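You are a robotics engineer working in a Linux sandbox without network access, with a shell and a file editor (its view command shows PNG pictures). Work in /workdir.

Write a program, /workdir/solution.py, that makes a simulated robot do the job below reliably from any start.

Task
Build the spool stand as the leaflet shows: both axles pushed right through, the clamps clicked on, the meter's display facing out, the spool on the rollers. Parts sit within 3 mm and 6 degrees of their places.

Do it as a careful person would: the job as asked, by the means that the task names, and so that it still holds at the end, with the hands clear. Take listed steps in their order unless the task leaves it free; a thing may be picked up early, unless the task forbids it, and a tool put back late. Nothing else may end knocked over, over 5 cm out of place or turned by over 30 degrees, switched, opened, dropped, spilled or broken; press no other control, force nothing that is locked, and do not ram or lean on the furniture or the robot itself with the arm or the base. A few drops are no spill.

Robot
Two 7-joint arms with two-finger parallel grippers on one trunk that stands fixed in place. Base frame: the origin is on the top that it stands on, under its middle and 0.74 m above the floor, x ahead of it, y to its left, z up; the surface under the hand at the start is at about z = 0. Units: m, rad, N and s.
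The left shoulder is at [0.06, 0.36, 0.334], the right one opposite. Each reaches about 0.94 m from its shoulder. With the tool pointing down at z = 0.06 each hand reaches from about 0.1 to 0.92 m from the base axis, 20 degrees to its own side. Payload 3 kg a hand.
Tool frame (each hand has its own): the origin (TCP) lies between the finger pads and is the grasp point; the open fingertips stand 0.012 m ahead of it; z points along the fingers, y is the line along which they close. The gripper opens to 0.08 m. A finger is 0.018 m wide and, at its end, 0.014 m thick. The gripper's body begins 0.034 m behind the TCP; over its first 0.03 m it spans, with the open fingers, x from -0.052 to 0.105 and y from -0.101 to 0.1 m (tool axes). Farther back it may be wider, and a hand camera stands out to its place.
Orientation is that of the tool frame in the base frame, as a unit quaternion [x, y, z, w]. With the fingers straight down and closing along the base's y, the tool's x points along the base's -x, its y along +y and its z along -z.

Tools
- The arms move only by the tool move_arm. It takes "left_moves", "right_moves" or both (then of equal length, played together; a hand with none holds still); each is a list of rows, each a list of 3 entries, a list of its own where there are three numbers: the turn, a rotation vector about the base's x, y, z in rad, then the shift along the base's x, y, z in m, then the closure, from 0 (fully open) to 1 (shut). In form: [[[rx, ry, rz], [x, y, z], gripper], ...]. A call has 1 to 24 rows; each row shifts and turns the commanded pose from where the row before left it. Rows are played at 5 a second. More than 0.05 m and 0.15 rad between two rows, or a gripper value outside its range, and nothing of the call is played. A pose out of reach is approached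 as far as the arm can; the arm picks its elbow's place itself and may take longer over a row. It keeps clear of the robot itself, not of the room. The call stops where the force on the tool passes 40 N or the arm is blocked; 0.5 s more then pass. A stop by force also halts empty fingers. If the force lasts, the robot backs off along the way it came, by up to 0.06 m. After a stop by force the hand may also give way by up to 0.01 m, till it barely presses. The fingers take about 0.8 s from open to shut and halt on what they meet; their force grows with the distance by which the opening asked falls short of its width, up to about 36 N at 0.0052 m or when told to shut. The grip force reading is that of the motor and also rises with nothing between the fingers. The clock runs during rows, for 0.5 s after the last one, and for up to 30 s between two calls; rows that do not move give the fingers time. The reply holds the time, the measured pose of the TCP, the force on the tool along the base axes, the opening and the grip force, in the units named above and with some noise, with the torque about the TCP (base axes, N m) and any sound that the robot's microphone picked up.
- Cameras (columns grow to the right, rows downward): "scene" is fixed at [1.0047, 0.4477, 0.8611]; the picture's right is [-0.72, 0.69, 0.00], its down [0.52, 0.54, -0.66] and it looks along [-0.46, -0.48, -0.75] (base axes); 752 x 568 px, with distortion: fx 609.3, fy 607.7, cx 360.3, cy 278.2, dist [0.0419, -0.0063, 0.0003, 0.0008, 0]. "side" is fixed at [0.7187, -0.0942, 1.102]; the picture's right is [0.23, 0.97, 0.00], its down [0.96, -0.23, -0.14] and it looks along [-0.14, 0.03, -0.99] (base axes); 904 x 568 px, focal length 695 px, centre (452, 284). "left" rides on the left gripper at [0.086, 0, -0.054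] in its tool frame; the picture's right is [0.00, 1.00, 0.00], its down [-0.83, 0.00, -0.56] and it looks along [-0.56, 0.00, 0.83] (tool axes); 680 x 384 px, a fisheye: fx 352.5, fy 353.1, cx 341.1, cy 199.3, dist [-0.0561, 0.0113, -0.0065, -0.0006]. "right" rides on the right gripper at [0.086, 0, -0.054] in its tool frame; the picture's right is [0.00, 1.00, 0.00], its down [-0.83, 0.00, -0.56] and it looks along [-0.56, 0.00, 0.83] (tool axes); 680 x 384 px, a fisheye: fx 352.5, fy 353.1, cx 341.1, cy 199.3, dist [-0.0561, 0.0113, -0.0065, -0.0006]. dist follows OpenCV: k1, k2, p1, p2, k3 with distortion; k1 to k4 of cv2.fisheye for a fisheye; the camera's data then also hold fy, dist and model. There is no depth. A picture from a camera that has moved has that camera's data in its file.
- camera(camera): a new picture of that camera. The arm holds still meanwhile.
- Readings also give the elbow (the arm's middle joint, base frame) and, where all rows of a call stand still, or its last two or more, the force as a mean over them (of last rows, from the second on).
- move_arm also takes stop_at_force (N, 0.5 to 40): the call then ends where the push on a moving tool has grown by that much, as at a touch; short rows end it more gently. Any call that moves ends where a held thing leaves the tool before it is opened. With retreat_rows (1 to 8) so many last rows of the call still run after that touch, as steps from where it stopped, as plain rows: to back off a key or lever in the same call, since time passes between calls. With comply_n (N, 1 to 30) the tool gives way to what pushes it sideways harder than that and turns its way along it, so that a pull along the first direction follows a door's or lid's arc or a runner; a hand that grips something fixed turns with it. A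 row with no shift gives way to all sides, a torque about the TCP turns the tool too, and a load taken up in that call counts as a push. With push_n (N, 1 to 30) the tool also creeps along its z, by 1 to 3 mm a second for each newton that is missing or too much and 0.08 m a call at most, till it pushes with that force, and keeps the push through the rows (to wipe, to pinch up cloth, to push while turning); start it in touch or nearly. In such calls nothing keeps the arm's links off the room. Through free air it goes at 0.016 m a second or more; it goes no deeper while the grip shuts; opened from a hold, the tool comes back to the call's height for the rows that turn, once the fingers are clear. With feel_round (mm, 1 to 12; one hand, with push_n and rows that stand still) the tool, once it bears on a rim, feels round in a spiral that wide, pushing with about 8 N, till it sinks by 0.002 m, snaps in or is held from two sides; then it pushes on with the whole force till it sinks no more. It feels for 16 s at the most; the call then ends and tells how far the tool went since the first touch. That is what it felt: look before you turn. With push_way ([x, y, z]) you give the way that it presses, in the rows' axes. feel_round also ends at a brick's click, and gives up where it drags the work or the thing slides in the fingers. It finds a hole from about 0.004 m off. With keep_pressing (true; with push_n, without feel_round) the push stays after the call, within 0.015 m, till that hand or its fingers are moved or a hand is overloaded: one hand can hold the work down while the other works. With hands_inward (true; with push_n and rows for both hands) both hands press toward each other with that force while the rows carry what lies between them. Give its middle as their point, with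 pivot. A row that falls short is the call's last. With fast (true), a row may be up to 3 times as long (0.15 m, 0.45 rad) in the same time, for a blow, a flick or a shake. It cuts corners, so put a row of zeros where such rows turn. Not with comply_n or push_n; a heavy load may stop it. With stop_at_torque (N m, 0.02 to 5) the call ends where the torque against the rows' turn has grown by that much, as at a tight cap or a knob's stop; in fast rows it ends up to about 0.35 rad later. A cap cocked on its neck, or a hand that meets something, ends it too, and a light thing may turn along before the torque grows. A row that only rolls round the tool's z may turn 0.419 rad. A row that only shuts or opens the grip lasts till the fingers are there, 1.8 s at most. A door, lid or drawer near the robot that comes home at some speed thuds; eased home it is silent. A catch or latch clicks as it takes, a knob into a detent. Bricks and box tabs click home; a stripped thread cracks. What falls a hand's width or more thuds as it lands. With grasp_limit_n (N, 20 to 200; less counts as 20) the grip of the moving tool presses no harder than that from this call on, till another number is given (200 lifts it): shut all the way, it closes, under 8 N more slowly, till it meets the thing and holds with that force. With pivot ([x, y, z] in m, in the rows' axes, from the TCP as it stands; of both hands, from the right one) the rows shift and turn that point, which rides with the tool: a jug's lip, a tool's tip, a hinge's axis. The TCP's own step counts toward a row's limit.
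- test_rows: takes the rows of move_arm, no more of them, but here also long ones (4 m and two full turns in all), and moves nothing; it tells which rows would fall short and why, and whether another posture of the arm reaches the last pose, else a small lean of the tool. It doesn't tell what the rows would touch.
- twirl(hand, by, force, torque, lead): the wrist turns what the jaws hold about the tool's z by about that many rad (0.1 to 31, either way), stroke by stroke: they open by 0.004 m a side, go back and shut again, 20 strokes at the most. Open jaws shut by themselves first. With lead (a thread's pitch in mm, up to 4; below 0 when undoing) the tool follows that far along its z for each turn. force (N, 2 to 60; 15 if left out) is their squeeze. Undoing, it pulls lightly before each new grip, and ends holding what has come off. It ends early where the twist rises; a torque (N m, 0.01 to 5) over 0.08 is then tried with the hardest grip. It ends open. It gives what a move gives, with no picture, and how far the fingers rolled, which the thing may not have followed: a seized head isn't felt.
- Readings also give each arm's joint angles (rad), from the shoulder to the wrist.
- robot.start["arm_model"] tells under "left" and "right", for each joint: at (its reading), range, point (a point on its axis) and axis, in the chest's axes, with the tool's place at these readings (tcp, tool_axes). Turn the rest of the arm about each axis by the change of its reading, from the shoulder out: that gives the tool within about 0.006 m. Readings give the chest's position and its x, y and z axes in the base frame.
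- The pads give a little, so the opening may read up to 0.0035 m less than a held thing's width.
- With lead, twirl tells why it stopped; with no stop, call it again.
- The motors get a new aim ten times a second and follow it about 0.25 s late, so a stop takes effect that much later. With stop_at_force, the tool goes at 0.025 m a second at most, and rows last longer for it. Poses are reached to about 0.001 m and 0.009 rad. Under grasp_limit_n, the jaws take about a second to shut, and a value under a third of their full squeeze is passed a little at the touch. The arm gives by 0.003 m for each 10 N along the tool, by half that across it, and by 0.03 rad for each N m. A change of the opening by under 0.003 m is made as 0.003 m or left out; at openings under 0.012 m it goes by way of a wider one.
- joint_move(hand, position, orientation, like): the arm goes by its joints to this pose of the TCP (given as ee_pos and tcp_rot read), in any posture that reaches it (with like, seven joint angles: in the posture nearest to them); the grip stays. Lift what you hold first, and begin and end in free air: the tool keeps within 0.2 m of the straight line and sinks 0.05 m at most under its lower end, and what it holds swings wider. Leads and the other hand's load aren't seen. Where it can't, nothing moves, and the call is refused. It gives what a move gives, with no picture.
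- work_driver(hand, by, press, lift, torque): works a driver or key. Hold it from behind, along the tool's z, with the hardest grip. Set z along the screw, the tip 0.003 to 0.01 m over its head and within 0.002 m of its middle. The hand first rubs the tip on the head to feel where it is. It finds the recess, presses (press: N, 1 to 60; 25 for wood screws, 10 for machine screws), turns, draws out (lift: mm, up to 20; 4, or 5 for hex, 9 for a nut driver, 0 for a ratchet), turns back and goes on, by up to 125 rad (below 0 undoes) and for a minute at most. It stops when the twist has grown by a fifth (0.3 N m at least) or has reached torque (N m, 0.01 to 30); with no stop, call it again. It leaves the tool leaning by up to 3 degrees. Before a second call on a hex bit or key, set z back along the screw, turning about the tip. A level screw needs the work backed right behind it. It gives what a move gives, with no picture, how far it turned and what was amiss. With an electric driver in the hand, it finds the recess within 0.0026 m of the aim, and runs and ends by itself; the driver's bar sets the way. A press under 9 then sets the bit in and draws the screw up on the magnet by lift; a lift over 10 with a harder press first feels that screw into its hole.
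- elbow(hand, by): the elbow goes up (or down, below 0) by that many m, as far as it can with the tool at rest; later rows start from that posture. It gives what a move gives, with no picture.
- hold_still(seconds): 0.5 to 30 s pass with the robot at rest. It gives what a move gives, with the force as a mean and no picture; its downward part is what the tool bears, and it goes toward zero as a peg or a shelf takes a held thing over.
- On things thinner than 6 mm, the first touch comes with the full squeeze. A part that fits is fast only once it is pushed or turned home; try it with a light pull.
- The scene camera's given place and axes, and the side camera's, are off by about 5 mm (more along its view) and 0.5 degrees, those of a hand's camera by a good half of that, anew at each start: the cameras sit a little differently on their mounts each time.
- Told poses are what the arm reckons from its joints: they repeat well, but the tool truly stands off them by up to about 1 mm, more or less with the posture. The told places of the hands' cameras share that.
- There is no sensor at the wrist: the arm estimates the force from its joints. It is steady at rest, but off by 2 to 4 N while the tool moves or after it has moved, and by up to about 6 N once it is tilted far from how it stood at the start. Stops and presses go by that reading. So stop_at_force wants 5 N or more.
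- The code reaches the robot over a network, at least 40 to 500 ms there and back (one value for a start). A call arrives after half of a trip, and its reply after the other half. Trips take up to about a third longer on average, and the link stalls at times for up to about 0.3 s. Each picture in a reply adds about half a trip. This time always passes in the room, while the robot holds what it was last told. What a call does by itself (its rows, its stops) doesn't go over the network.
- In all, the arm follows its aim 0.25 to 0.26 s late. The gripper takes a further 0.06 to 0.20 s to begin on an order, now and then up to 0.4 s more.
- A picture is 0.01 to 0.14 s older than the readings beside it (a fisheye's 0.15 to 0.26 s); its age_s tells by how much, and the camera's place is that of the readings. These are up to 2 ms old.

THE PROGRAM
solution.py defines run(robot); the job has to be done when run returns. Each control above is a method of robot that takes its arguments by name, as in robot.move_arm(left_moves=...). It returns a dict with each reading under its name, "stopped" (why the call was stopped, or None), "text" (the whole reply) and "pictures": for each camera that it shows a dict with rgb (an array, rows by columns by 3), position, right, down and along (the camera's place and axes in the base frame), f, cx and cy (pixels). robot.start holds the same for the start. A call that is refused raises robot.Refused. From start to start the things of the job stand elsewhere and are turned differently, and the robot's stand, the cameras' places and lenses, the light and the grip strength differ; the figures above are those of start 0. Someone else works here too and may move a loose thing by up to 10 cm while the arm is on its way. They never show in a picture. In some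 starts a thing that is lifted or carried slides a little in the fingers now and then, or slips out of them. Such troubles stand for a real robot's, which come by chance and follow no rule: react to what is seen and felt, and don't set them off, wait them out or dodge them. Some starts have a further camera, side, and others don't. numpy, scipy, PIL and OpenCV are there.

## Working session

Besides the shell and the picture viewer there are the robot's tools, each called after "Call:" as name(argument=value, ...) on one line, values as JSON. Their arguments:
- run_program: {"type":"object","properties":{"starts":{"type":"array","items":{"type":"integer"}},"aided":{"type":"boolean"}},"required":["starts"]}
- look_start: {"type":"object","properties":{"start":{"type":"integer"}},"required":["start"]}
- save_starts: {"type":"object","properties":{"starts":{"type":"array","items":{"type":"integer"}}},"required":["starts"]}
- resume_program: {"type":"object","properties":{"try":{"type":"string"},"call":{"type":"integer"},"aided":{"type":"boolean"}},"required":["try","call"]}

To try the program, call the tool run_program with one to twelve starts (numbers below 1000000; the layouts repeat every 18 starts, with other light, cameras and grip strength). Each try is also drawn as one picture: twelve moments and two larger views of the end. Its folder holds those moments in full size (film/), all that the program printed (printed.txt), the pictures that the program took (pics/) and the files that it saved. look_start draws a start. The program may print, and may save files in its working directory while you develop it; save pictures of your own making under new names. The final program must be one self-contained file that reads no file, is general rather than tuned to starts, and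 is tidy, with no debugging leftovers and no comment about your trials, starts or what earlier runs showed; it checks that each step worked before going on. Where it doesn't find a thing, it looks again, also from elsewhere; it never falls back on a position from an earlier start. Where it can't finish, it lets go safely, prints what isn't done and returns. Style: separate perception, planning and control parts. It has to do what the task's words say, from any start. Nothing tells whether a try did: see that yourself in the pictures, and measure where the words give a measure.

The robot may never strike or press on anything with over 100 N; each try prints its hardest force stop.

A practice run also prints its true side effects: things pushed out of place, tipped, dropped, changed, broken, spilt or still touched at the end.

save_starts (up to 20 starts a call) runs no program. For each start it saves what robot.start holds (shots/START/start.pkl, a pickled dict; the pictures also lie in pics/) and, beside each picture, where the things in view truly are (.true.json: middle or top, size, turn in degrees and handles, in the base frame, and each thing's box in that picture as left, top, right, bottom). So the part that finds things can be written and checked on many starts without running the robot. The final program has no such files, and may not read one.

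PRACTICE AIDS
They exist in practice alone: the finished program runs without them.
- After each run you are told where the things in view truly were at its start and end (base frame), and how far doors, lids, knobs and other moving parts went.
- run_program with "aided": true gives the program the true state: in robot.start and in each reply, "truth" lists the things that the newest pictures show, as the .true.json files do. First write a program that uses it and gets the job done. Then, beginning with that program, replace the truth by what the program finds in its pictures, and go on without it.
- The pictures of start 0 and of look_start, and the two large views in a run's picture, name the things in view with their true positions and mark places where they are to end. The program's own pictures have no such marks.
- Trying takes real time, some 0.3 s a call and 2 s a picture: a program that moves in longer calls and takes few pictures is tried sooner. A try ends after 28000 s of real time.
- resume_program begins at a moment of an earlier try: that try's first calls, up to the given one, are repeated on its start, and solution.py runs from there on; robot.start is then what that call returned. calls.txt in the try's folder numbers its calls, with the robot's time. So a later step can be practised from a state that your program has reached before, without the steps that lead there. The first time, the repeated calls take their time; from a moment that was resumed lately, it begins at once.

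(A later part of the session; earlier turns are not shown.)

Call:
run_program(starts=[89,90,91,93,95,96,101,106], aided=true)

```text
start 89: the program ran to its end; ended at 72 s after 38 calls; force stops 0; side effects: none; picture: runs/035_start89/film.png
truly, at the start (base frame, m): side cheek middle [0.55, -0.405, 0.027], turned 90.0 degrees; side cheek middle [0.55, -0.343, 0.027], turned 90.0 degrees; red bearing middle [0.589, -0.265, 0.019], turned 0.0 degrees; red bearing middle [0.589, -0.205, 0.019], turned 0.0 degrees; red bearing middle [0.519, -0.265, 0.019], turned 0.0 degrees; red bearing middle [0.519, -0.205, 0.019], turned 0.0 degrees; flanged roller middle [0.429, -0.235, 0.026], turned 0.0 degrees; knobbed axle middle [0.594, 0.222, 0.021], turned 0.0 degrees; flanged roller middle [0.359, -0.235, 0.026], turned 0.0 degrees; knobbed axle middle [0.534, 0.222, 0.021], turned 0.0 degrees; desiccant cartridge middle [0.57, -0.135, 0.022], turned 90.0 degrees; humidity meter middle [0.525, 0.488, 0.016], turned -99.0 degrees; filament guide middle [0.42, -0.135, 0.048], turned 90.0 degrees; sample spool middle [0.41, 0.32, 0.08], turned -149.0 degrees; bearing clamp middle [0.395, -0.405, 0.022], turned 90.0 degrees; bearing clamp middle [0.395, -0.343, 0.022], turned 90.0 degrees
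truly, at the end (base frame, m): side cheek middle [0.55, -0.405, 0.027], turned 90.0 degrees; side cheek middle [0.55, -0.343, 0.027], turned 90.0 degrees; red bearing middle [0.589, -0.265, 0.019], turned 0.0 degrees; red bearing middle [0.589, -0.205, 0.019], turned 0.0 degrees; red bearing middle [0.519, -0.265, 0.019], turned 0.0 degrees; red bearing middle [0.519, -0.205, 0.019], turned 0.0 degrees; flanged roller middle [0.429, -0.235, 0.026], turned 0.0 degrees; knobbed axle middle [0.594, 0.222, 0.021], turned 0.0 degrees; flanged roller middle [0.359, -0.235, 0.026], turned 0.0 degrees; knobbed axle middle [0.534, 0.222, 0.021], turned 0.0 degrees; desiccant cartridge middle [0.57, -0.135, 0.022], turned 90.0 degrees; humidity meter middle [0.525, 0.488, 0.016], turned -99.0 degrees; filament guide middle [0.42, -0.135, 0.048], turned 90.0 degrees; sample spool middle [0.41, 0.32, 0.08], turned -149.0 degrees; bearing clamp middle [0.395, -0.405, 0.022], turned 90.0 degrees; bearing clamp middle [0.395, -0.343, 0.022], turned 90.0 degrees
y: _run(_Rec(robot))
         ~~~~^^^^^^^^^^^^^
  File "solution.py", line 2206, in run
    job.build()
    ~~~~~~~~~^^
  File "solution.py", line 2191, in build
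    self.carry_out(step)
    ~~~~~~~~~~~~~~^^^^^^
  File "solution.py", line 2290, in _co
    _carry_out(job, step)
    ~~~~~~~~~~^^^^^^^^^^^
  File "solution.py", line 2175, in carry_out
    self.advance(step)
    ~~~~~~~~~~~~^^^^^^
  File "solution.py", line 2250, in _w
    try: _work_on(job, step)
         ~~~~~~~~^^^^^^^^^^^
  File "solution.py", line 2156, in advance
    self.fetch(step)
    ~~~~~~~~~~^^^^^^
  File "solution.py", line 1998, in fetch
    if not self.pick_up(part, step):
           ~~~~~~~~~~~~^^^^^^^^^^^^
  File "solution.py", line 2024, in pick_up
    arm.take(part, reach.grasp, reach.site.twist)
    ~~~~~~~~^^^^^^^^^^^^^^^^^^^^^^^^^^^^^^^^^^^^^
TypeError: _t() takes 3 positional arguments but 4 were given

calls 38 pics 10 cpu 30

start 90: the program ran to its end; ended at 66 s after 38 calls; force stops 0; side effects: none; picture: runs/035_start90/film.png
truly, at the start (base frame, m): side cheek middle [0.55, -0.405, 0.027], turned 90.0 degrees; side cheek middle [0.55, -0.343, 0.027], turned 90.0 degrees; red bearing middle [0.589, -0.265, 0.019], turned 0.0 degrees; red bearing middle [0.589, -0.205, 0.019], turned 0.0 degrees; red bearing middle [0.519, -0.265, 0.019], turned 0.0 degrees; red bearing middle [0.519, -0.205, 0.019], turned 0.0 degrees; flanged roller middle [0.429, -0.235, 0.026], turned 0.0 degrees; knobbed axle middle [0.594, 0.222, 0.021], turned 0.0 degrees; flanged roller middle [0.359, -0.235, 0.026], turned 0.0 degrees; knobbed axle middle [0.534, 0.222, 0.021], turned 0.0 degrees; desiccant cartridge middle [0.57, -0.135, 0.022], turned 90.0 degrees; humidity meter middle [0.553, 0.408, 0.024], turned 125.0 degrees; filament guide middle [0.42, -0.135, 0.048], turned 90.0 degrees; sample spool middle [0.41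, 0.32, 0.08], turned -142.0 degrees; bearing clamp middle [0.395, -0.405, 0.022], turned 90.0 degrees; bearing clamp middle [0.395, -0.343, 0.022], turned 90.0 degrees
truly, at the end (base frame, m): side cheek middle [0.55, -0.405, 0.027], turned 90.0 degrees; side cheek middle [0.55, -0.343, 0.027], turned 90.0 degrees; red bearing middle [0.589, -0.265, 0.019], turned 0.0 degrees; red bearing middle [0.589, -0.205, 0.019], turned 0.0 degrees; red bearing middle [0.519, -0.265, 0.019], turned 0.0 degrees; red bearing middle [0.519, -0.205, 0.019], turned 0.0 degrees; flanged roller middle [0.429, -0.235, 0.026], turned 0.0 degrees; knobbed axle middle [0.594, 0.222, 0.021], turned 0.0 degrees; flanged roller middle [0.359, -0.235, 0.026], turned 0.0 degrees; knobbed axle middle [0.534, 0.222, 0.021], turned 0.0 degrees; desiccant cartridge middle [0.57, -0.135, 0.022], turned 90.0 degrees; humidity meter middle [0.553, 0.408, 0.024], turned 125.0 degrees; filament guide middle [0.42, -0.135, 0.048], turned 90.0 degrees; sample spool middle [0.41, 0.32, 0.08], turned -142.0 degrees; bearing clamp middle [0.395, -0.405, 0.022], turned 90.0 degrees; bearing clamp middle [0.395, -0.343, 0.022], turned 90.0 degrees
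y: _run(_Rec(robot))
         ~~~~^^^^^^^^^^^^^
  File "solution.py", line 2206, in run
    job.build()
    ~~~~~~~~~^^
  File "solution.py", line 2191, in build
    self.carry_out(step)
    ~~~~~~~~~~~~~~^^^^^^
  File "solution.py", line 2290, in _co
    _carry_out(job, step)
    ~~~~~~~~~~^^^^^^^^^^^
  File "solution.py", line 2175, in carry_out
    self.advance(step)
    ~~~~~~~~~~~~^^^^^^
  File "solution.py", line 2250, in _w
    try: _work_on(job, step)
         ~~~~~~~~^^^^^^^^^^^
  File "solution.py", line 2156, in advance
    self.fetch(step)
    ~~~~~~~~~~^^^^^^
  File "solution.py", line 1998, in fetch
    if not self.pick_up(part, step):
           ~~~~~~~~~~~~^^^^^^^^^^^^
  File "solution.py", line 2024, in pick_up
    arm.take(part, reach.grasp, reach.site.twist)
    ~~~~~~~~^^^^^^^^^^^^^^^^^^^^^^^^^^^^^^^^^^^^^
TypeError: _t() takes 3 positional arguments but 4 were given

calls 38 pics 10 cpu 23

start 91: the program ran to its end; ended at 86 s after 38 calls; force stops 0; side effects: none; picture: runs/035_start91/film.png
truly, at the start (base frame, m): side cheek middle [0.55, -0.405, 0.027], turned 90.0 degrees; side cheek middle [0.55, -0.343, 0.027], turned 90.0 degrees; red bearing middle [0.589, -0.265, 0.019], turned 0.0 degrees; red bearing middle [0.589, -0.205, 0.019], turned 0.0 degrees; red bearing middle [0.519, -0.265, 0.019], turned 0.0 degrees; red bearing middle [0.519, -0.205, 0.019], turned 0.0 degrees; flanged roller middle [0.429, -0.235, 0.026], turned 0.0 degrees; knobbed axle middle [0.595, 0.221, 0.021], turned 0.0 degrees; flanged roller middle [0.359, -0.235, 0.026], turned 0.0 degrees; knobbed axle middle [0.535, 0.221, 0.021], turned 0.0 degrees; desiccant cartridge middle [0.57, -0.135, 0.022], turned 90.0 degrees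; humidity meter middle [0.639, 0.439, 0.022], turned 65.0 degrees; filament guide middle [0.42, -0.135, 0.048], turned 90.0 degrees; sample spool middle [0.41, 0.32, 0.08], turned -137.0 degrees; bearing clamp middle [0.395, -0.405, 0.022], turned 90.0 degrees; bearing clamp middle [0.395, -0.343, 0.022], turned 90.0 degrees
truly, at the end (base frame, m): side cheek middle [0.55, -0.405, 0.027], turned 90.0 degrees; side cheek middle [0.55, -0.343, 0.027], turned 90.0 degrees; red bearing middle [0.589, -0.265, 0.019], turned 0.0 degrees; red bearing middle [0.589, -0.205, 0.019], turned 0.0 degrees; red bearing middle [0.519, -0.265, 0.019], turned 0.0 degrees; red bearing middle [0.519, -0.205, 0.019], turned 0.0 degrees; flanged roller middle [0.429, -0.235, 0.026], turned 0.0 degrees; knobbed axle middle [0.595, 0.221, 0.021], turned 0.0 degrees; flanged roller middle [0.359, -0.235, 0.026], turned 0.0 degrees; knobbed axle middle [0.535, 0.221, 0.021], turned 0.0 degrees; desiccant cartridge middle [0.57, -0.135, 0.022], turned 90.0 degrees; humidity meter middle [0.639, 0.439, 0.022], turned 65.0 degrees; filament guide middle [0.42, -0.135, 0.048], turned 90.0 degrees; sample spool middle [0.41, 0.32, 0.08], turned -137.0 degrees; bearing clamp middle [0.395, -0.405, 0.022], turned 90.0 degrees; bearing clamp middle [0.395, -0.343, 0.022], turned 90.0 degrees
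y: _run(_Rec(robot))
         ~~~~^^^^^^^^^^^^^
  File "solution.py", line 2206, in run
    job.build()
    ~~~~~~~~~^^
  File "solution.py", line 2191, in build
    self.carry_out(step)
    ~~~~~~~~~~~~~~^^^^^^
  File "solution.py", line 2290, in _co
    _carry_out(job, step)
    ~~~~~~~~~~^^^^^^^^^^^
  File "solution.py", line 2175, in carry_out
    self.advance(step)
    ~~~~~~~~~~~~^^^^^^
  File "solution.py", line 2250, in _w
    try: _work_on(job, step)
         ~~~~~~~~^^^^^^^^^^^
  File "solution.py", line 2156, in advance
    self.fetch(step)
    ~~~~~~~~~~^^^^^^
  File "solution.py", line 1998, in fetch
    if not self.pick_up(part, step):
           ~~~~~~~~~~~~^^^^^^^^^^^^
  File "solution.py", line 2024, in pick_up
    arm.take(part, reach.grasp, reach.site.twist)
    ~~~~~~~~^^^^^^^^^^^^^^^^^^^^^^^^^^^^^^^^^^^^^
TypeError: _t() takes 3 positional arguments but 4 were given

calls 38 pics 10 cpu 29

start 93: the program ran to its end; ended at 67 s after 38 calls; force stops 0; side effects: none; picture: runs/035_start93/film.png
truly, at the start (base frame, m): side cheek middle [0.55, -0.405, 0.027], turned 90.0 degrees; side cheek middle [0.55, -0.343, 0.027], turned 90.0 degrees; red bearing middle [0.589, -0.265, 0.019], turned 0.0 degrees; red bearing middle [0.589, -0.205, 0.019], turned 0.0 degrees; red bearing middle [0.519, -0.265, 0.019], turned 0.0 degrees; red bearing middle [0.519, -0.205, 0.019], turned 0.0 degrees; flanged roller middle [0.429, -0.235, 0.026], turned 0.0 degrees; knobbed axle middle [0.595, 0.221, 0.021], turned 0.0 degrees; flanged roller middle [0.359, -0.235, 0.026], turned 0.0 degrees; knobbed axle middle [0.535, 0.221, 0.021], turned 0.0 degrees; desiccant cartridge middle [0.57, -0.135, 0.022], turned 90.0 degrees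; humidity meter middle [0.613, 0.458, 0.007], turned -136.0 degrees; filament guide middle [0.42, -0.135, 0.048], turned 90.0 degrees; sample spool middle [0.41, 0.32, 0.08], turned -134.0 degrees; bearing clamp middle [0.395, -0.405, 0.022], turned 90.0 degrees; bearing clamp middle [0.395, -0.343, 0.022], turned 90.0 degrees
truly, at the end (base frame, m): side cheek middle [0.55, -0.405, 0.027], turned 90.0 degrees; side cheek middle [0.55, -0.343, 0.027], turned 90.0 degrees; red bearing middle [0.589, -0.265, 0.019], turned 0.0 degrees; red bearing middle [0.589, -0.205, 0.019], turned 0.0 degrees; red bearing middle [0.519, -0.265, 0.019], turned 0.0 degrees; red bearing middle [0.519, -0.205, 0.019], turned 0.0 degrees; flanged roller middle [0.429, -0.235, 0.026], turned 0.0 degrees; knobbed axle middle [0.595, 0.221, 0.021], turned 0.0 degrees; flanged roller middle [0.359, -0.235, 0.026], turned 0.0 degrees; knobbed axle middle [0.535, 0.221, 0.021], turned 0.0 degrees; desiccant cartridge middle [0.57, -0.135, 0.022], turned 90.0 degrees; humidity meter middle [0.613, 0.458, 0.007], turned -136.0 degrees; filament guide middle [0.42, -0.135, 0.048], turned 90.0 degrees; sample spool middle [0.41, 0.32, 0.08], turned -134.0 degrees; bearing clamp middle [0.395, -0.405, 0.022], turned 90.0 degrees; bearing clamp middle [0.395, -0.343, 0.022], turned 90.0 degrees
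y: _run(_Rec(robot))
         ~~~~^^^^^^^^^^^^^
  File "solution.py", line 2206, in run
    job.build()
    ~~~~~~~~~^^
  File "solution.py", line 2191, in build
    self.carry_out(step)
    ~~~~~~~~~~~~~~^^^^^^
  File "solution.py", line 2290, in _co
    _carry_out(job, step)
    ~~~~~~~~~~^^^^^^^^^^^
  File "solution.py", line 2175, in carry_out
    self.advance(step)
    ~~~~~~~~~~~~^^^^^^
  File "solution.py", line 2250, in _w
    try: _work_on(job, step)
         ~~~~~~~~^^^^^^^^^^^
  File "solution.py", line 2156, in advance
    self.fetch(step)
    ~~~~~~~~~~^^^^^^
  File "solution.py", line 1998, in fetch
    if not self.pick_up(part, step):
           ~~~~~~~~~~~~^^^^^^^^^^^^
  File "solution.py", line 2024, in pick_up
    arm.take(part, reach.grasp, reach.site.twist)
    ~~~~~~~~^^^^^^^^^^^^^^^^^^^^^^^^^^^^^^^^^^^^^
TypeError: _t() takes 3 positional arguments but 4 were given

calls 38 pics 10 cpu 23

start 95: the program ran to its end; ended at 170 s after 70 calls; force stops 0; side effects: none; picture: runs/035_start95/film.png
truly, at the start (base frame, m): side cheek middle [0.55, -0.455, 0.027], turned 90.0 degrees; side cheek middle [0.55, -0.393, 0.027], turned 90.0 degrees; red bearing middle [0.589, -0.315, 0.019], turned 0.0 degrees; red bearing middle [0.589, -0.255, 0.019], turned 0.0 degrees; red bearing middle [0.519, -0.315, 0.019], turned 0.0 degrees; red bearing middle [0.519, -0.255, 0.019], turned 0.0 degrees; flanged roller middle [0.429, -0.285, 0.026], turned 0.0 degrees; knobbed axle middle [0.594, 0.171, 0.021], turned 0.0 degrees; flanged roller middle [0.359, -0.285, 0.026], turned 0.0 degrees; knobbed axle middle [0.534, 0.171, 0.021], turned 0.0 degrees; desiccant cartridge middle [0.57, -0.185, 0.022], turned 90.0 degrees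; humidity meter middle [0.618, 0.302, 0.024], turned 173.0 degrees; filament guide middle [0.42, -0.185, 0.048], turned 90.0 degrees; sample spool middle [0.41, 0.27, 0.08], turned -140.0 degrees; bearing clamp middle [0.395, -0.455, 0.022], turned 90.0 degrees; bearing clamp middle [0.395, -0.393, 0.022], turned 90.0 degrees
truly, at the end (base frame, m): side cheek middle [0.55, -0.455, 0.027], turned 90.0 degrees; side cheek middle [0.55, -0.393, 0.027], turned 90.0 degrees; red bearing middle [0.589, -0.315, 0.019], turned 0.0 degrees; red bearing middle [0.589, -0.255, 0.019], turned 0.0 degrees; red bearing middle [0.519, -0.315, 0.019], turned 0.0 degrees; red bearing middle [0.519, -0.255, 0.019], turned 0.0 degrees; flanged roller middle [0.429, -0.285, 0.026], turned 0.0 degrees; knobbed axle middle [0.594, 0.171, 0.021], turned 0.0 degrees; flanged roller middle [0.359, -0.285, 0.026], turned 0.0 degrees; knobbed axle middle [0.534, 0.171, 0.021], turned 0.0 degrees; desiccant cartridge middle [0.492, -0.161, 0.022], turned 82.0 degrees; humidity meter middle [0.618, 0.302, 0.024], turned 173.0 degrees; filament guide middle [0.42, -0.185, 0.048], turned 90.0 degrees; sample spool middle [0.41, 0.27, 0.08], turned -135.0 degrees; bearing clamp middle [0.395, -0.455, 0.022], turned 90.0 degrees; bearing clamp middle [0.395, -0.393, 0.022], turned 90.0 degrees
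cartridge: the cartridge is not where it was
y: _run(_Rec(robot))
         ~~~~^^^^^^^^^^^^^
  File "solution.py", line 2206, in run
    job.build()
    ~~~~~~~~~^^
  File "solution.py", line 2191, in build
    self.carry_out(step)
    ~~~~~~~~~~~~~~^^^^^^
  File "solution.py", line 2290, in _co
    _carry_out(job, step)
    ~~~~~~~~~~^^^^^^^^^^^
  File "solution.py", line 2175, in carry_out
    self.advance(step)
    ~~~~~~~~~~~~^^^^^^
  File "solution.py", line 2250, in _w
    try: _work_on(job, step)
         ~~~~~~~~^^^^^^^^^^^
  File "solution.py", line 2156, in advance
    self.fetch(step)
    ~~~~~~~~~~^^^^^^
  File "solution.py", line 1998, in fetch
    if not self.pick_up(part, step):
           ~~~~~~~~~~~~^^^^^^^^^^^^
  File "solution.py", line 2024, in pick_up
    arm.take(part, reach.grasp, reach.site.twist)
    ~~~~~~~~^^^^^^^^^^^^^^^^^^^^^^^^^^^^^^^^^^^^^
TypeError: _t() takes 3 positional arguments but 4 were given

calls 70 pics 17 cpu 45

start 96: the program ran to its end; ended at 75 s after 39 calls; force stops 0; side effects: none; picture: runs/035_start96/film.png
truly, at the start (base frame, m): side cheek middle [0.624, -0.448, 0.027], turned 5.0 degrees; side cheek middle [0.55, -0.343, 0.027], turned 90.0 degrees; red bearing middle [0.589, -0.265, 0.019], turned 0.0 degrees; red bearing middle [0.589, -0.205, 0.019], turned 0.0 degrees; red bearing middle [0.519, -0.265, 0.019], turned 0.0 degrees; red bearing middle [0.519, -0.205, 0.019], turned 0.0 degrees; flanged roller middle [0.429, -0.235, 0.026], turned 0.0 degrees; knobbed axle middle [0.595, 0.221, 0.021], turned 0.0 degrees; flanged roller middle [0.359, -0.235, 0.026], turned 0.0 degrees; knobbed axle middle [0.535, 0.221, 0.021], turned 0.0 degrees; desiccant cartridge middle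 [0.57, -0.135, 0.022], turned 90.0 degrees; humidity meter middle [0.5, 0.459, 0.016], turned -58.0 degrees; filament guide middle [0.42, -0.135, 0.048], turned 90.0 degrees; sample spool middle [0.41, 0.32, 0.08], turned -3.0 degrees; bearing clamp middle [0.395, -0.405, 0.022], turned 90.0 degrees; bearing clamp middle [0.395, -0.343, 0.022], turned 90.0 degrees
truly, at the end (base frame, m): side cheek middle [0.624, -0.448, 0.027], turned 5.0 degrees; side cheek middle [0.55, -0.343, 0.027], turned 90.0 degrees; red bearing middle [0.589, -0.265, 0.019], turned 0.0 degrees; red bearing middle [0.589, -0.205, 0.019], turned 0.0 degrees; red bearing middle [0.519, -0.265, 0.019], turned 0.0 degrees; red bearing middle [0.519, -0.205, 0.019], turned 0.0 degrees; flanged roller middle [0.429, -0.235, 0.026], turned 0.0 degrees; knobbed axle middle [0.595, 0.221, 0.021], turned 0.0 degrees; flanged roller middle [0.359, -0.235, 0.026], turned 0.0 degrees; knobbed axle middle [0.535, 0.221, 0.021], turned 0.0 degrees; desiccant cartridge middle [0.57, -0.135, 0.022], turned 90.0 degrees; humidity meter middle [0.5, 0.459, 0.016], turned -58.0 degrees; filament guide middle [0.42, -0.135, 0.048], turned 90.0 degrees; sample spool middle [0.41, 0.32, 0.08], turned -3.0 degrees; bearing clamp middle [0.395, -0.405, 0.022], turned 90.0 degrees; bearing clamp middle [0.395, -0.343, 0.022], turned 90.0 degrees
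y: _run(_Rec(robot))
         ~~~~^^^^^^^^^^^^^
  File "solution.py", line 2206, in run
    job.build()
    ~~~~~~~~~^^
  File "solution.py", line 2191, in build
    self.carry_out(step)
    ~~~~~~~~~~~~~~^^^^^^
  File "solution.py", line 2290, in _co
    _carry_out(job, step)
    ~~~~~~~~~~^^^^^^^^^^^
  File "solution.py", line 2175, in carry_out
    self.advance(step)
    ~~~~~~~~~~~~^^^^^^
  File "solution.py", line 2250, in _w
    try: _work_on(job, step)
         ~~~~~~~~^^^^^^^^^^^
  File "solution.py", line 2156, in advance
    self.fetch(step)
    ~~~~~~~~~~^^^^^^
  File "solution.py", line 1998, in fetch
    if not self.pick_up(part, step):
           ~~~~~~~~~~~~^^^^^^^^^^^^
  File "solution.py", line 2024, in pick_up
    arm.take(part, reach.grasp, reach.site.twist)
    ~~~~~~~~^^^^^^^^^^^^^^^^^^^^^^^^^^^^^^^^^^^^^
TypeError: _t() takes 3 positional arguments but 4 were given

calls 39 pics 10 cpu 30

start 101: the program ran to its end; ended at 69 s after 42 calls; force stops 0; side effects: none; picture: runs/035_start101/film.png
truly, at the start (base frame, m): side cheek middle [0.55, -0.505, 0.027], turned 90.0 degrees; side cheek middle [0.55, -0.443, 0.027], turned 90.0 degrees; red bearing middle [0.589, -0.365, 0.019], turned 0.0 degrees; red bearing middle [0.589, -0.305, 0.019], turned 0.0 degrees; red bearing middle [0.519, -0.365, 0.019], turned 0.0 degrees; red bearing middle [0.519, -0.305, 0.019], turned 0.0 degrees; flanged roller middle [0.429, -0.335, 0.026], turned 0.0 degrees; knobbed axle middle [0.594, 0.122, 0.021], turned 0.0 degrees; flanged roller middle [0.359, -0.335, 0.026], turned 0.0 degrees; knobbed axle middle [0.534, 0.122, 0.021], turned 0.0 degrees; desiccant cartridge middle [0.57, -0.235, 0.022], turned 90.0 degrees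; humidity meter middle [0.633, 0.249, 0.024], turned -145.0 degrees; filament guide middle [0.42, -0.235, 0.048], turned 90.0 degrees; sample spool middle [0.41, 0.22, 0.08], turned -140.0 degrees; bearing clamp middle [0.395, -0.505, 0.022], turned 90.0 degrees; bearing clamp middle [0.395, -0.443, 0.022], turned 90.0 degrees
truly, at the end (base frame, m): side cheek middle [0.55, -0.505, 0.027], turned 90.0 degrees; side cheek middle [0.55, -0.443, 0.027], turned 90.0 degrees; red bearing middle [0.589, -0.365, 0.019], turned 0.0 degrees; red bearing middle [0.589, -0.305, 0.019], turned 0.0 degrees; red bearing middle [0.519, -0.365, 0.019], turned 0.0 degrees; red bearing middle [0.519, -0.305, 0.019], turned 0.0 degrees; flanged roller middle [0.429, -0.335, 0.026], turned 0.0 degrees; knobbed axle middle [0.594, 0.122, 0.021], turned 0.0 degrees; flanged roller middle [0.359, -0.335, 0.026], turned 0.0 degrees; knobbed axle middle [0.534, 0.122, 0.021], turned 0.0 degrees; desiccant cartridge middle [0.57, -0.235, 0.022], turned 90.0 degrees; humidity meter middle [0.633, 0.249, 0.024], turned -145.0 degrees; filament guide middle [0.42, -0.235, 0.048], turned 90.0 degrees; sample spool middle [0.41, 0.22, 0.08], turned -140.0 degrees; bearing clamp middle [0.395, -0.505, 0.022], turned 90.0 degrees; bearing clamp middle [0.395, -0.443, 0.022], turned 90.0 degrees
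y: _run(_Rec(robot))
         ~~~~^^^^^^^^^^^^^
  File "solution.py", line 2206, in run
    job.build()
    ~~~~~~~~~^^
  File "solution.py", line 2191, in build
    self.carry_out(step)
    ~~~~~~~~~~~~~~^^^^^^
  File "solution.py", line 2290, in _co
    _carry_out(job, step)
    ~~~~~~~~~~^^^^^^^^^^^
  File "solution.py", line 2175, in carry_out
    self.advance(step)
    ~~~~~~~~~~~~^^^^^^
  File "solution.py", line 2250, in _w
    try: _work_on(job, step)
         ~~~~~~~~^^^^^^^^^^^
  File "solution.py", line 2156, in advance
    self.fetch(step)
    ~~~~~~~~~~^^^^^^
  File "solution.py", line 1998, in fetch
    if not self.pick_up(part, step):
           ~~~~~~~~~~~~^^^^^^^^^^^^
  File "solution.py", line 2024, in pick_up
    arm.take(part, reach.grasp, reach.site.twist)
    ~~~~~~~~^^^^^^^^^^^^^^^^^^^^^^^^^^^^^^^^^^^^^
TypeError: _t() takes 3 positional arguments but 4 were given

calls 42 pics 10 cpu 24

start 106: the program ran to its end; ended at 71 s after 38 calls; force stops 0; side effects: none; picture: runs/035_start106/film.png
truly, at the start (base frame, m): side cheek middle [0.816, -0.215, 0.027], turned -145.0 degrees; side cheek middle [0.702, -0.207, 0.027], turned 135.0 degrees; red bearing middle [0.675, -0.125, 0.019], turned 45.0 degrees; red bearing middle [0.632, -0.082, 0.019], turned 45.0 degrees; red bearing middle [0.625, -0.174, 0.019], turned 45.0 degrees; red bearing middle [0.583, -0.132, 0.019], turned 45.0 degrees; flanged roller middle [0.54, -0.217, 0.026], turned 45.0 degrees; knobbed axle middle [0.334, 0.223, 0.021], turned 45.0 degrees; flanged roller middle [0.491, -0.266, 0.026], turned 45.0 degrees; knobbed axle middle [0.292, 0.181, 0.021], turned 45.0 degrees; desiccant cartridge middle [0.569, -0.046, 0.022], turned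 135.0 degrees; humidity meter middle [0.298, 0.358, 0.007], turned 139.0 degrees; filament guide middle [0.463, -0.152, 0.048], turned 135.0 degrees; sample spool middle [0.134, 0.163, 0.08], turned -89.0 degrees; bearing clamp middle [0.636, -0.361, 0.022], turned 135.0 degrees; bearing clamp middle [0.593, -0.317, 0.022], turned 135.0 degrees
truly, at the end (base frame, m): side cheek middle [0.816, -0.215, 0.027], turned -145.0 degrees; side cheek middle [0.702, -0.207, 0.027], turned 135.0 degrees; red bearing middle [0.675, -0.125, 0.019], turned 45.0 degrees; red bearing middle [0.632, -0.082, 0.019], turned 45.0 degrees; red bearing middle [0.625, -0.174, 0.019], turned 45.0 degrees; red bearing middle [0.583, -0.132, 0.019], turned 45.0 degrees; flanged roller middle [0.54, -0.217, 0.026], turned 45.0 degrees; knobbed axle middle [0.334, 0.223, 0.021], turned 45.0 degrees; flanged roller middle [0.491, -0.266, 0.026], turned 45.0 degrees; knobbed axle middle [0.292, 0.181, 0.021], turned 45.0 degrees; desiccant cartridge middle [0.569, -0.046, 0.022], turned 135.0 degrees; humidity meter middle [0.298, 0.358, 0.007], turned 139.0 degrees; filament guide middle [0.463, -0.152, 0.048], turned 135.0 degrees; sample spool middle [0.134, 0.163, 0.08], turned -89.0 degrees; bearing clamp middle [0.636, -0.361, 0.022], turned 135.0 degrees; bearing clamp middle [0.593, -0.317, 0.022], turned 135.0 degrees
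y: _run(_Rec(robot))
         ~~~~^^^^^^^^^^^^^
  File "solution.py", line 2206, in run
    job.build()
    ~~~~~~~~~^^
  File "solution.py", line 2191, in build
    self.carry_out(step)
    ~~~~~~~~~~~~~~^^^^^^
  File "solution.py", line 2290, in _co
    _carry_out(job, step)
    ~~~~~~~~~~^^^^^^^^^^^
  File "solution.py", line 2175, in carry_out
    self.advance(step)
    ~~~~~~~~~~~~^^^^^^
  File "solution.py", line 2250, in _w
    try: _work_on(job, step)
         ~~~~~~~~^^^^^^^^^^^
  File "solution.py", line 2156, in advance
    self.fetch(step)
    ~~~~~~~~~~^^^^^^
  File "solution.py", line 1998, in fetch
    if not self.pick_up(part, step):
           ~~~~~~~~~~~~^^^^^^^^^^^^
  File "solution.py", line 2024, in pick_up
    arm.take(part, reach.grasp, reach.site.twist)
    ~~~~~~~~^^^^^^^^^^^^^^^^^^^^^^^^^^^^^^^^^^^^^
TypeError: _t() takes 3 positional arguments but 4 were given

calls 38 pics 10 cpu 29
```

```bash
cd /workdir && cat dev/chaos.py && cat dev/build.sh && wc -l src/* && ls runs | tail -5
```

```text
# ---- drop harness (development only): lets parts fall on their first carry
_P, _ONLY, _RANGE = 0.45, {'cartridge','cheek','roller','axle','clamp','guide','meter','spool'}, range(16)
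_rng = None; _doom = {}; _seen = set()
_take = Arm.take
def _t(arm, part, grasp):
    global _rng
    _take(arm, part, grasp)
    _rng = _rng or np.random.default_rng(int(arm.robot.start["pictures"]["scene"]["rgb"].astype(int).sum()) % 100000)
    _doom.pop(arm.side, None)
    if _STEP not in _seen and (_ONLY is None or part.kind.name in _ONLY) and _rng.random() < _P:
        _doom[arm.side] = [0.02 + _rng.random() ** 1.5 * 1.0 * distance(part.pose, _JOB.scene.seat(_STEP)), part]
    _seen.add(_STEP)
Arm.take = _t
_command = Arm.command
def _c(arm, name, **k):
    key = f"{arm.side}_moves"
    if name == "move_arm" and arm.load and arm.side in _doom and _doom[arm.side][1] is arm.load and "stop_at_force" not in k:
        rows = k[key]
        for i, row in enumerate(rows):
            _doom[arm.side][0] -= np.linalg.norm(row[1])
            if _doom[arm.side][0] < 0:
                g = 1 - min(80, arm.width + 10) / 80
                rest = (rows[i:] + [[[0, 0, 0], [0, 0, 0], 1]] * 3)[:3]
                _command(arm, name, **{key: (rows[:i] + [[r[0], r[1], g] for r in rest])[-24:]})
                del _doom[arm.side]; NOTE("drop", arm.load, None, 0, 0)
                arm.reply = dict(arm.reply, stopped="the held thing left the tool")
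                return
    _command(arm, name, **k)
Arm.command = _c
_carry_out = Job.carry_out
def _co(job, step):
    global _STEP, _JOB
    _STEP, _JOB = step, job
    if STEPS.index(step) not in _RANGE:
        job.scene.parts.append(Part(Shape(anything=[box(0, 1, 0, 1, 0, 1)]), job.scene.base.pose, FIGURE, step)); return
    _carry_out(job, step)
Job.carry_out = _co
print = lambda *a, _p=print: _p(*a) if not str(a[0]).endswith("slipped out of the hand") else None
#!/bin/bash
# build.sh [final]  : concatenates src/*.py (+ dev hooks unless 'final') into solution.py
cd /workdir
if [ "$1" = final ]; then cat src/*.py | grep -v '^ *NOTE' > solution.py
else cat src/*.py dev/hooks.py ${1:+dev/$1} > solution.py; fi
python -m py_compile solution.py && wc -l solution.py
   258 src/10_geometry.py
   221 src/20_kit.py
   130 src/30_camera.py
   225 src/40_search.py
   361 src/50_scene.py
    76 src/60_kinematics.py
   359 src/70_planning.py
   168 src/80_control.py
   412 src/90_job.py
  2210 total
035_start90
035_start91
035_start93
035_start95
035_start96
```

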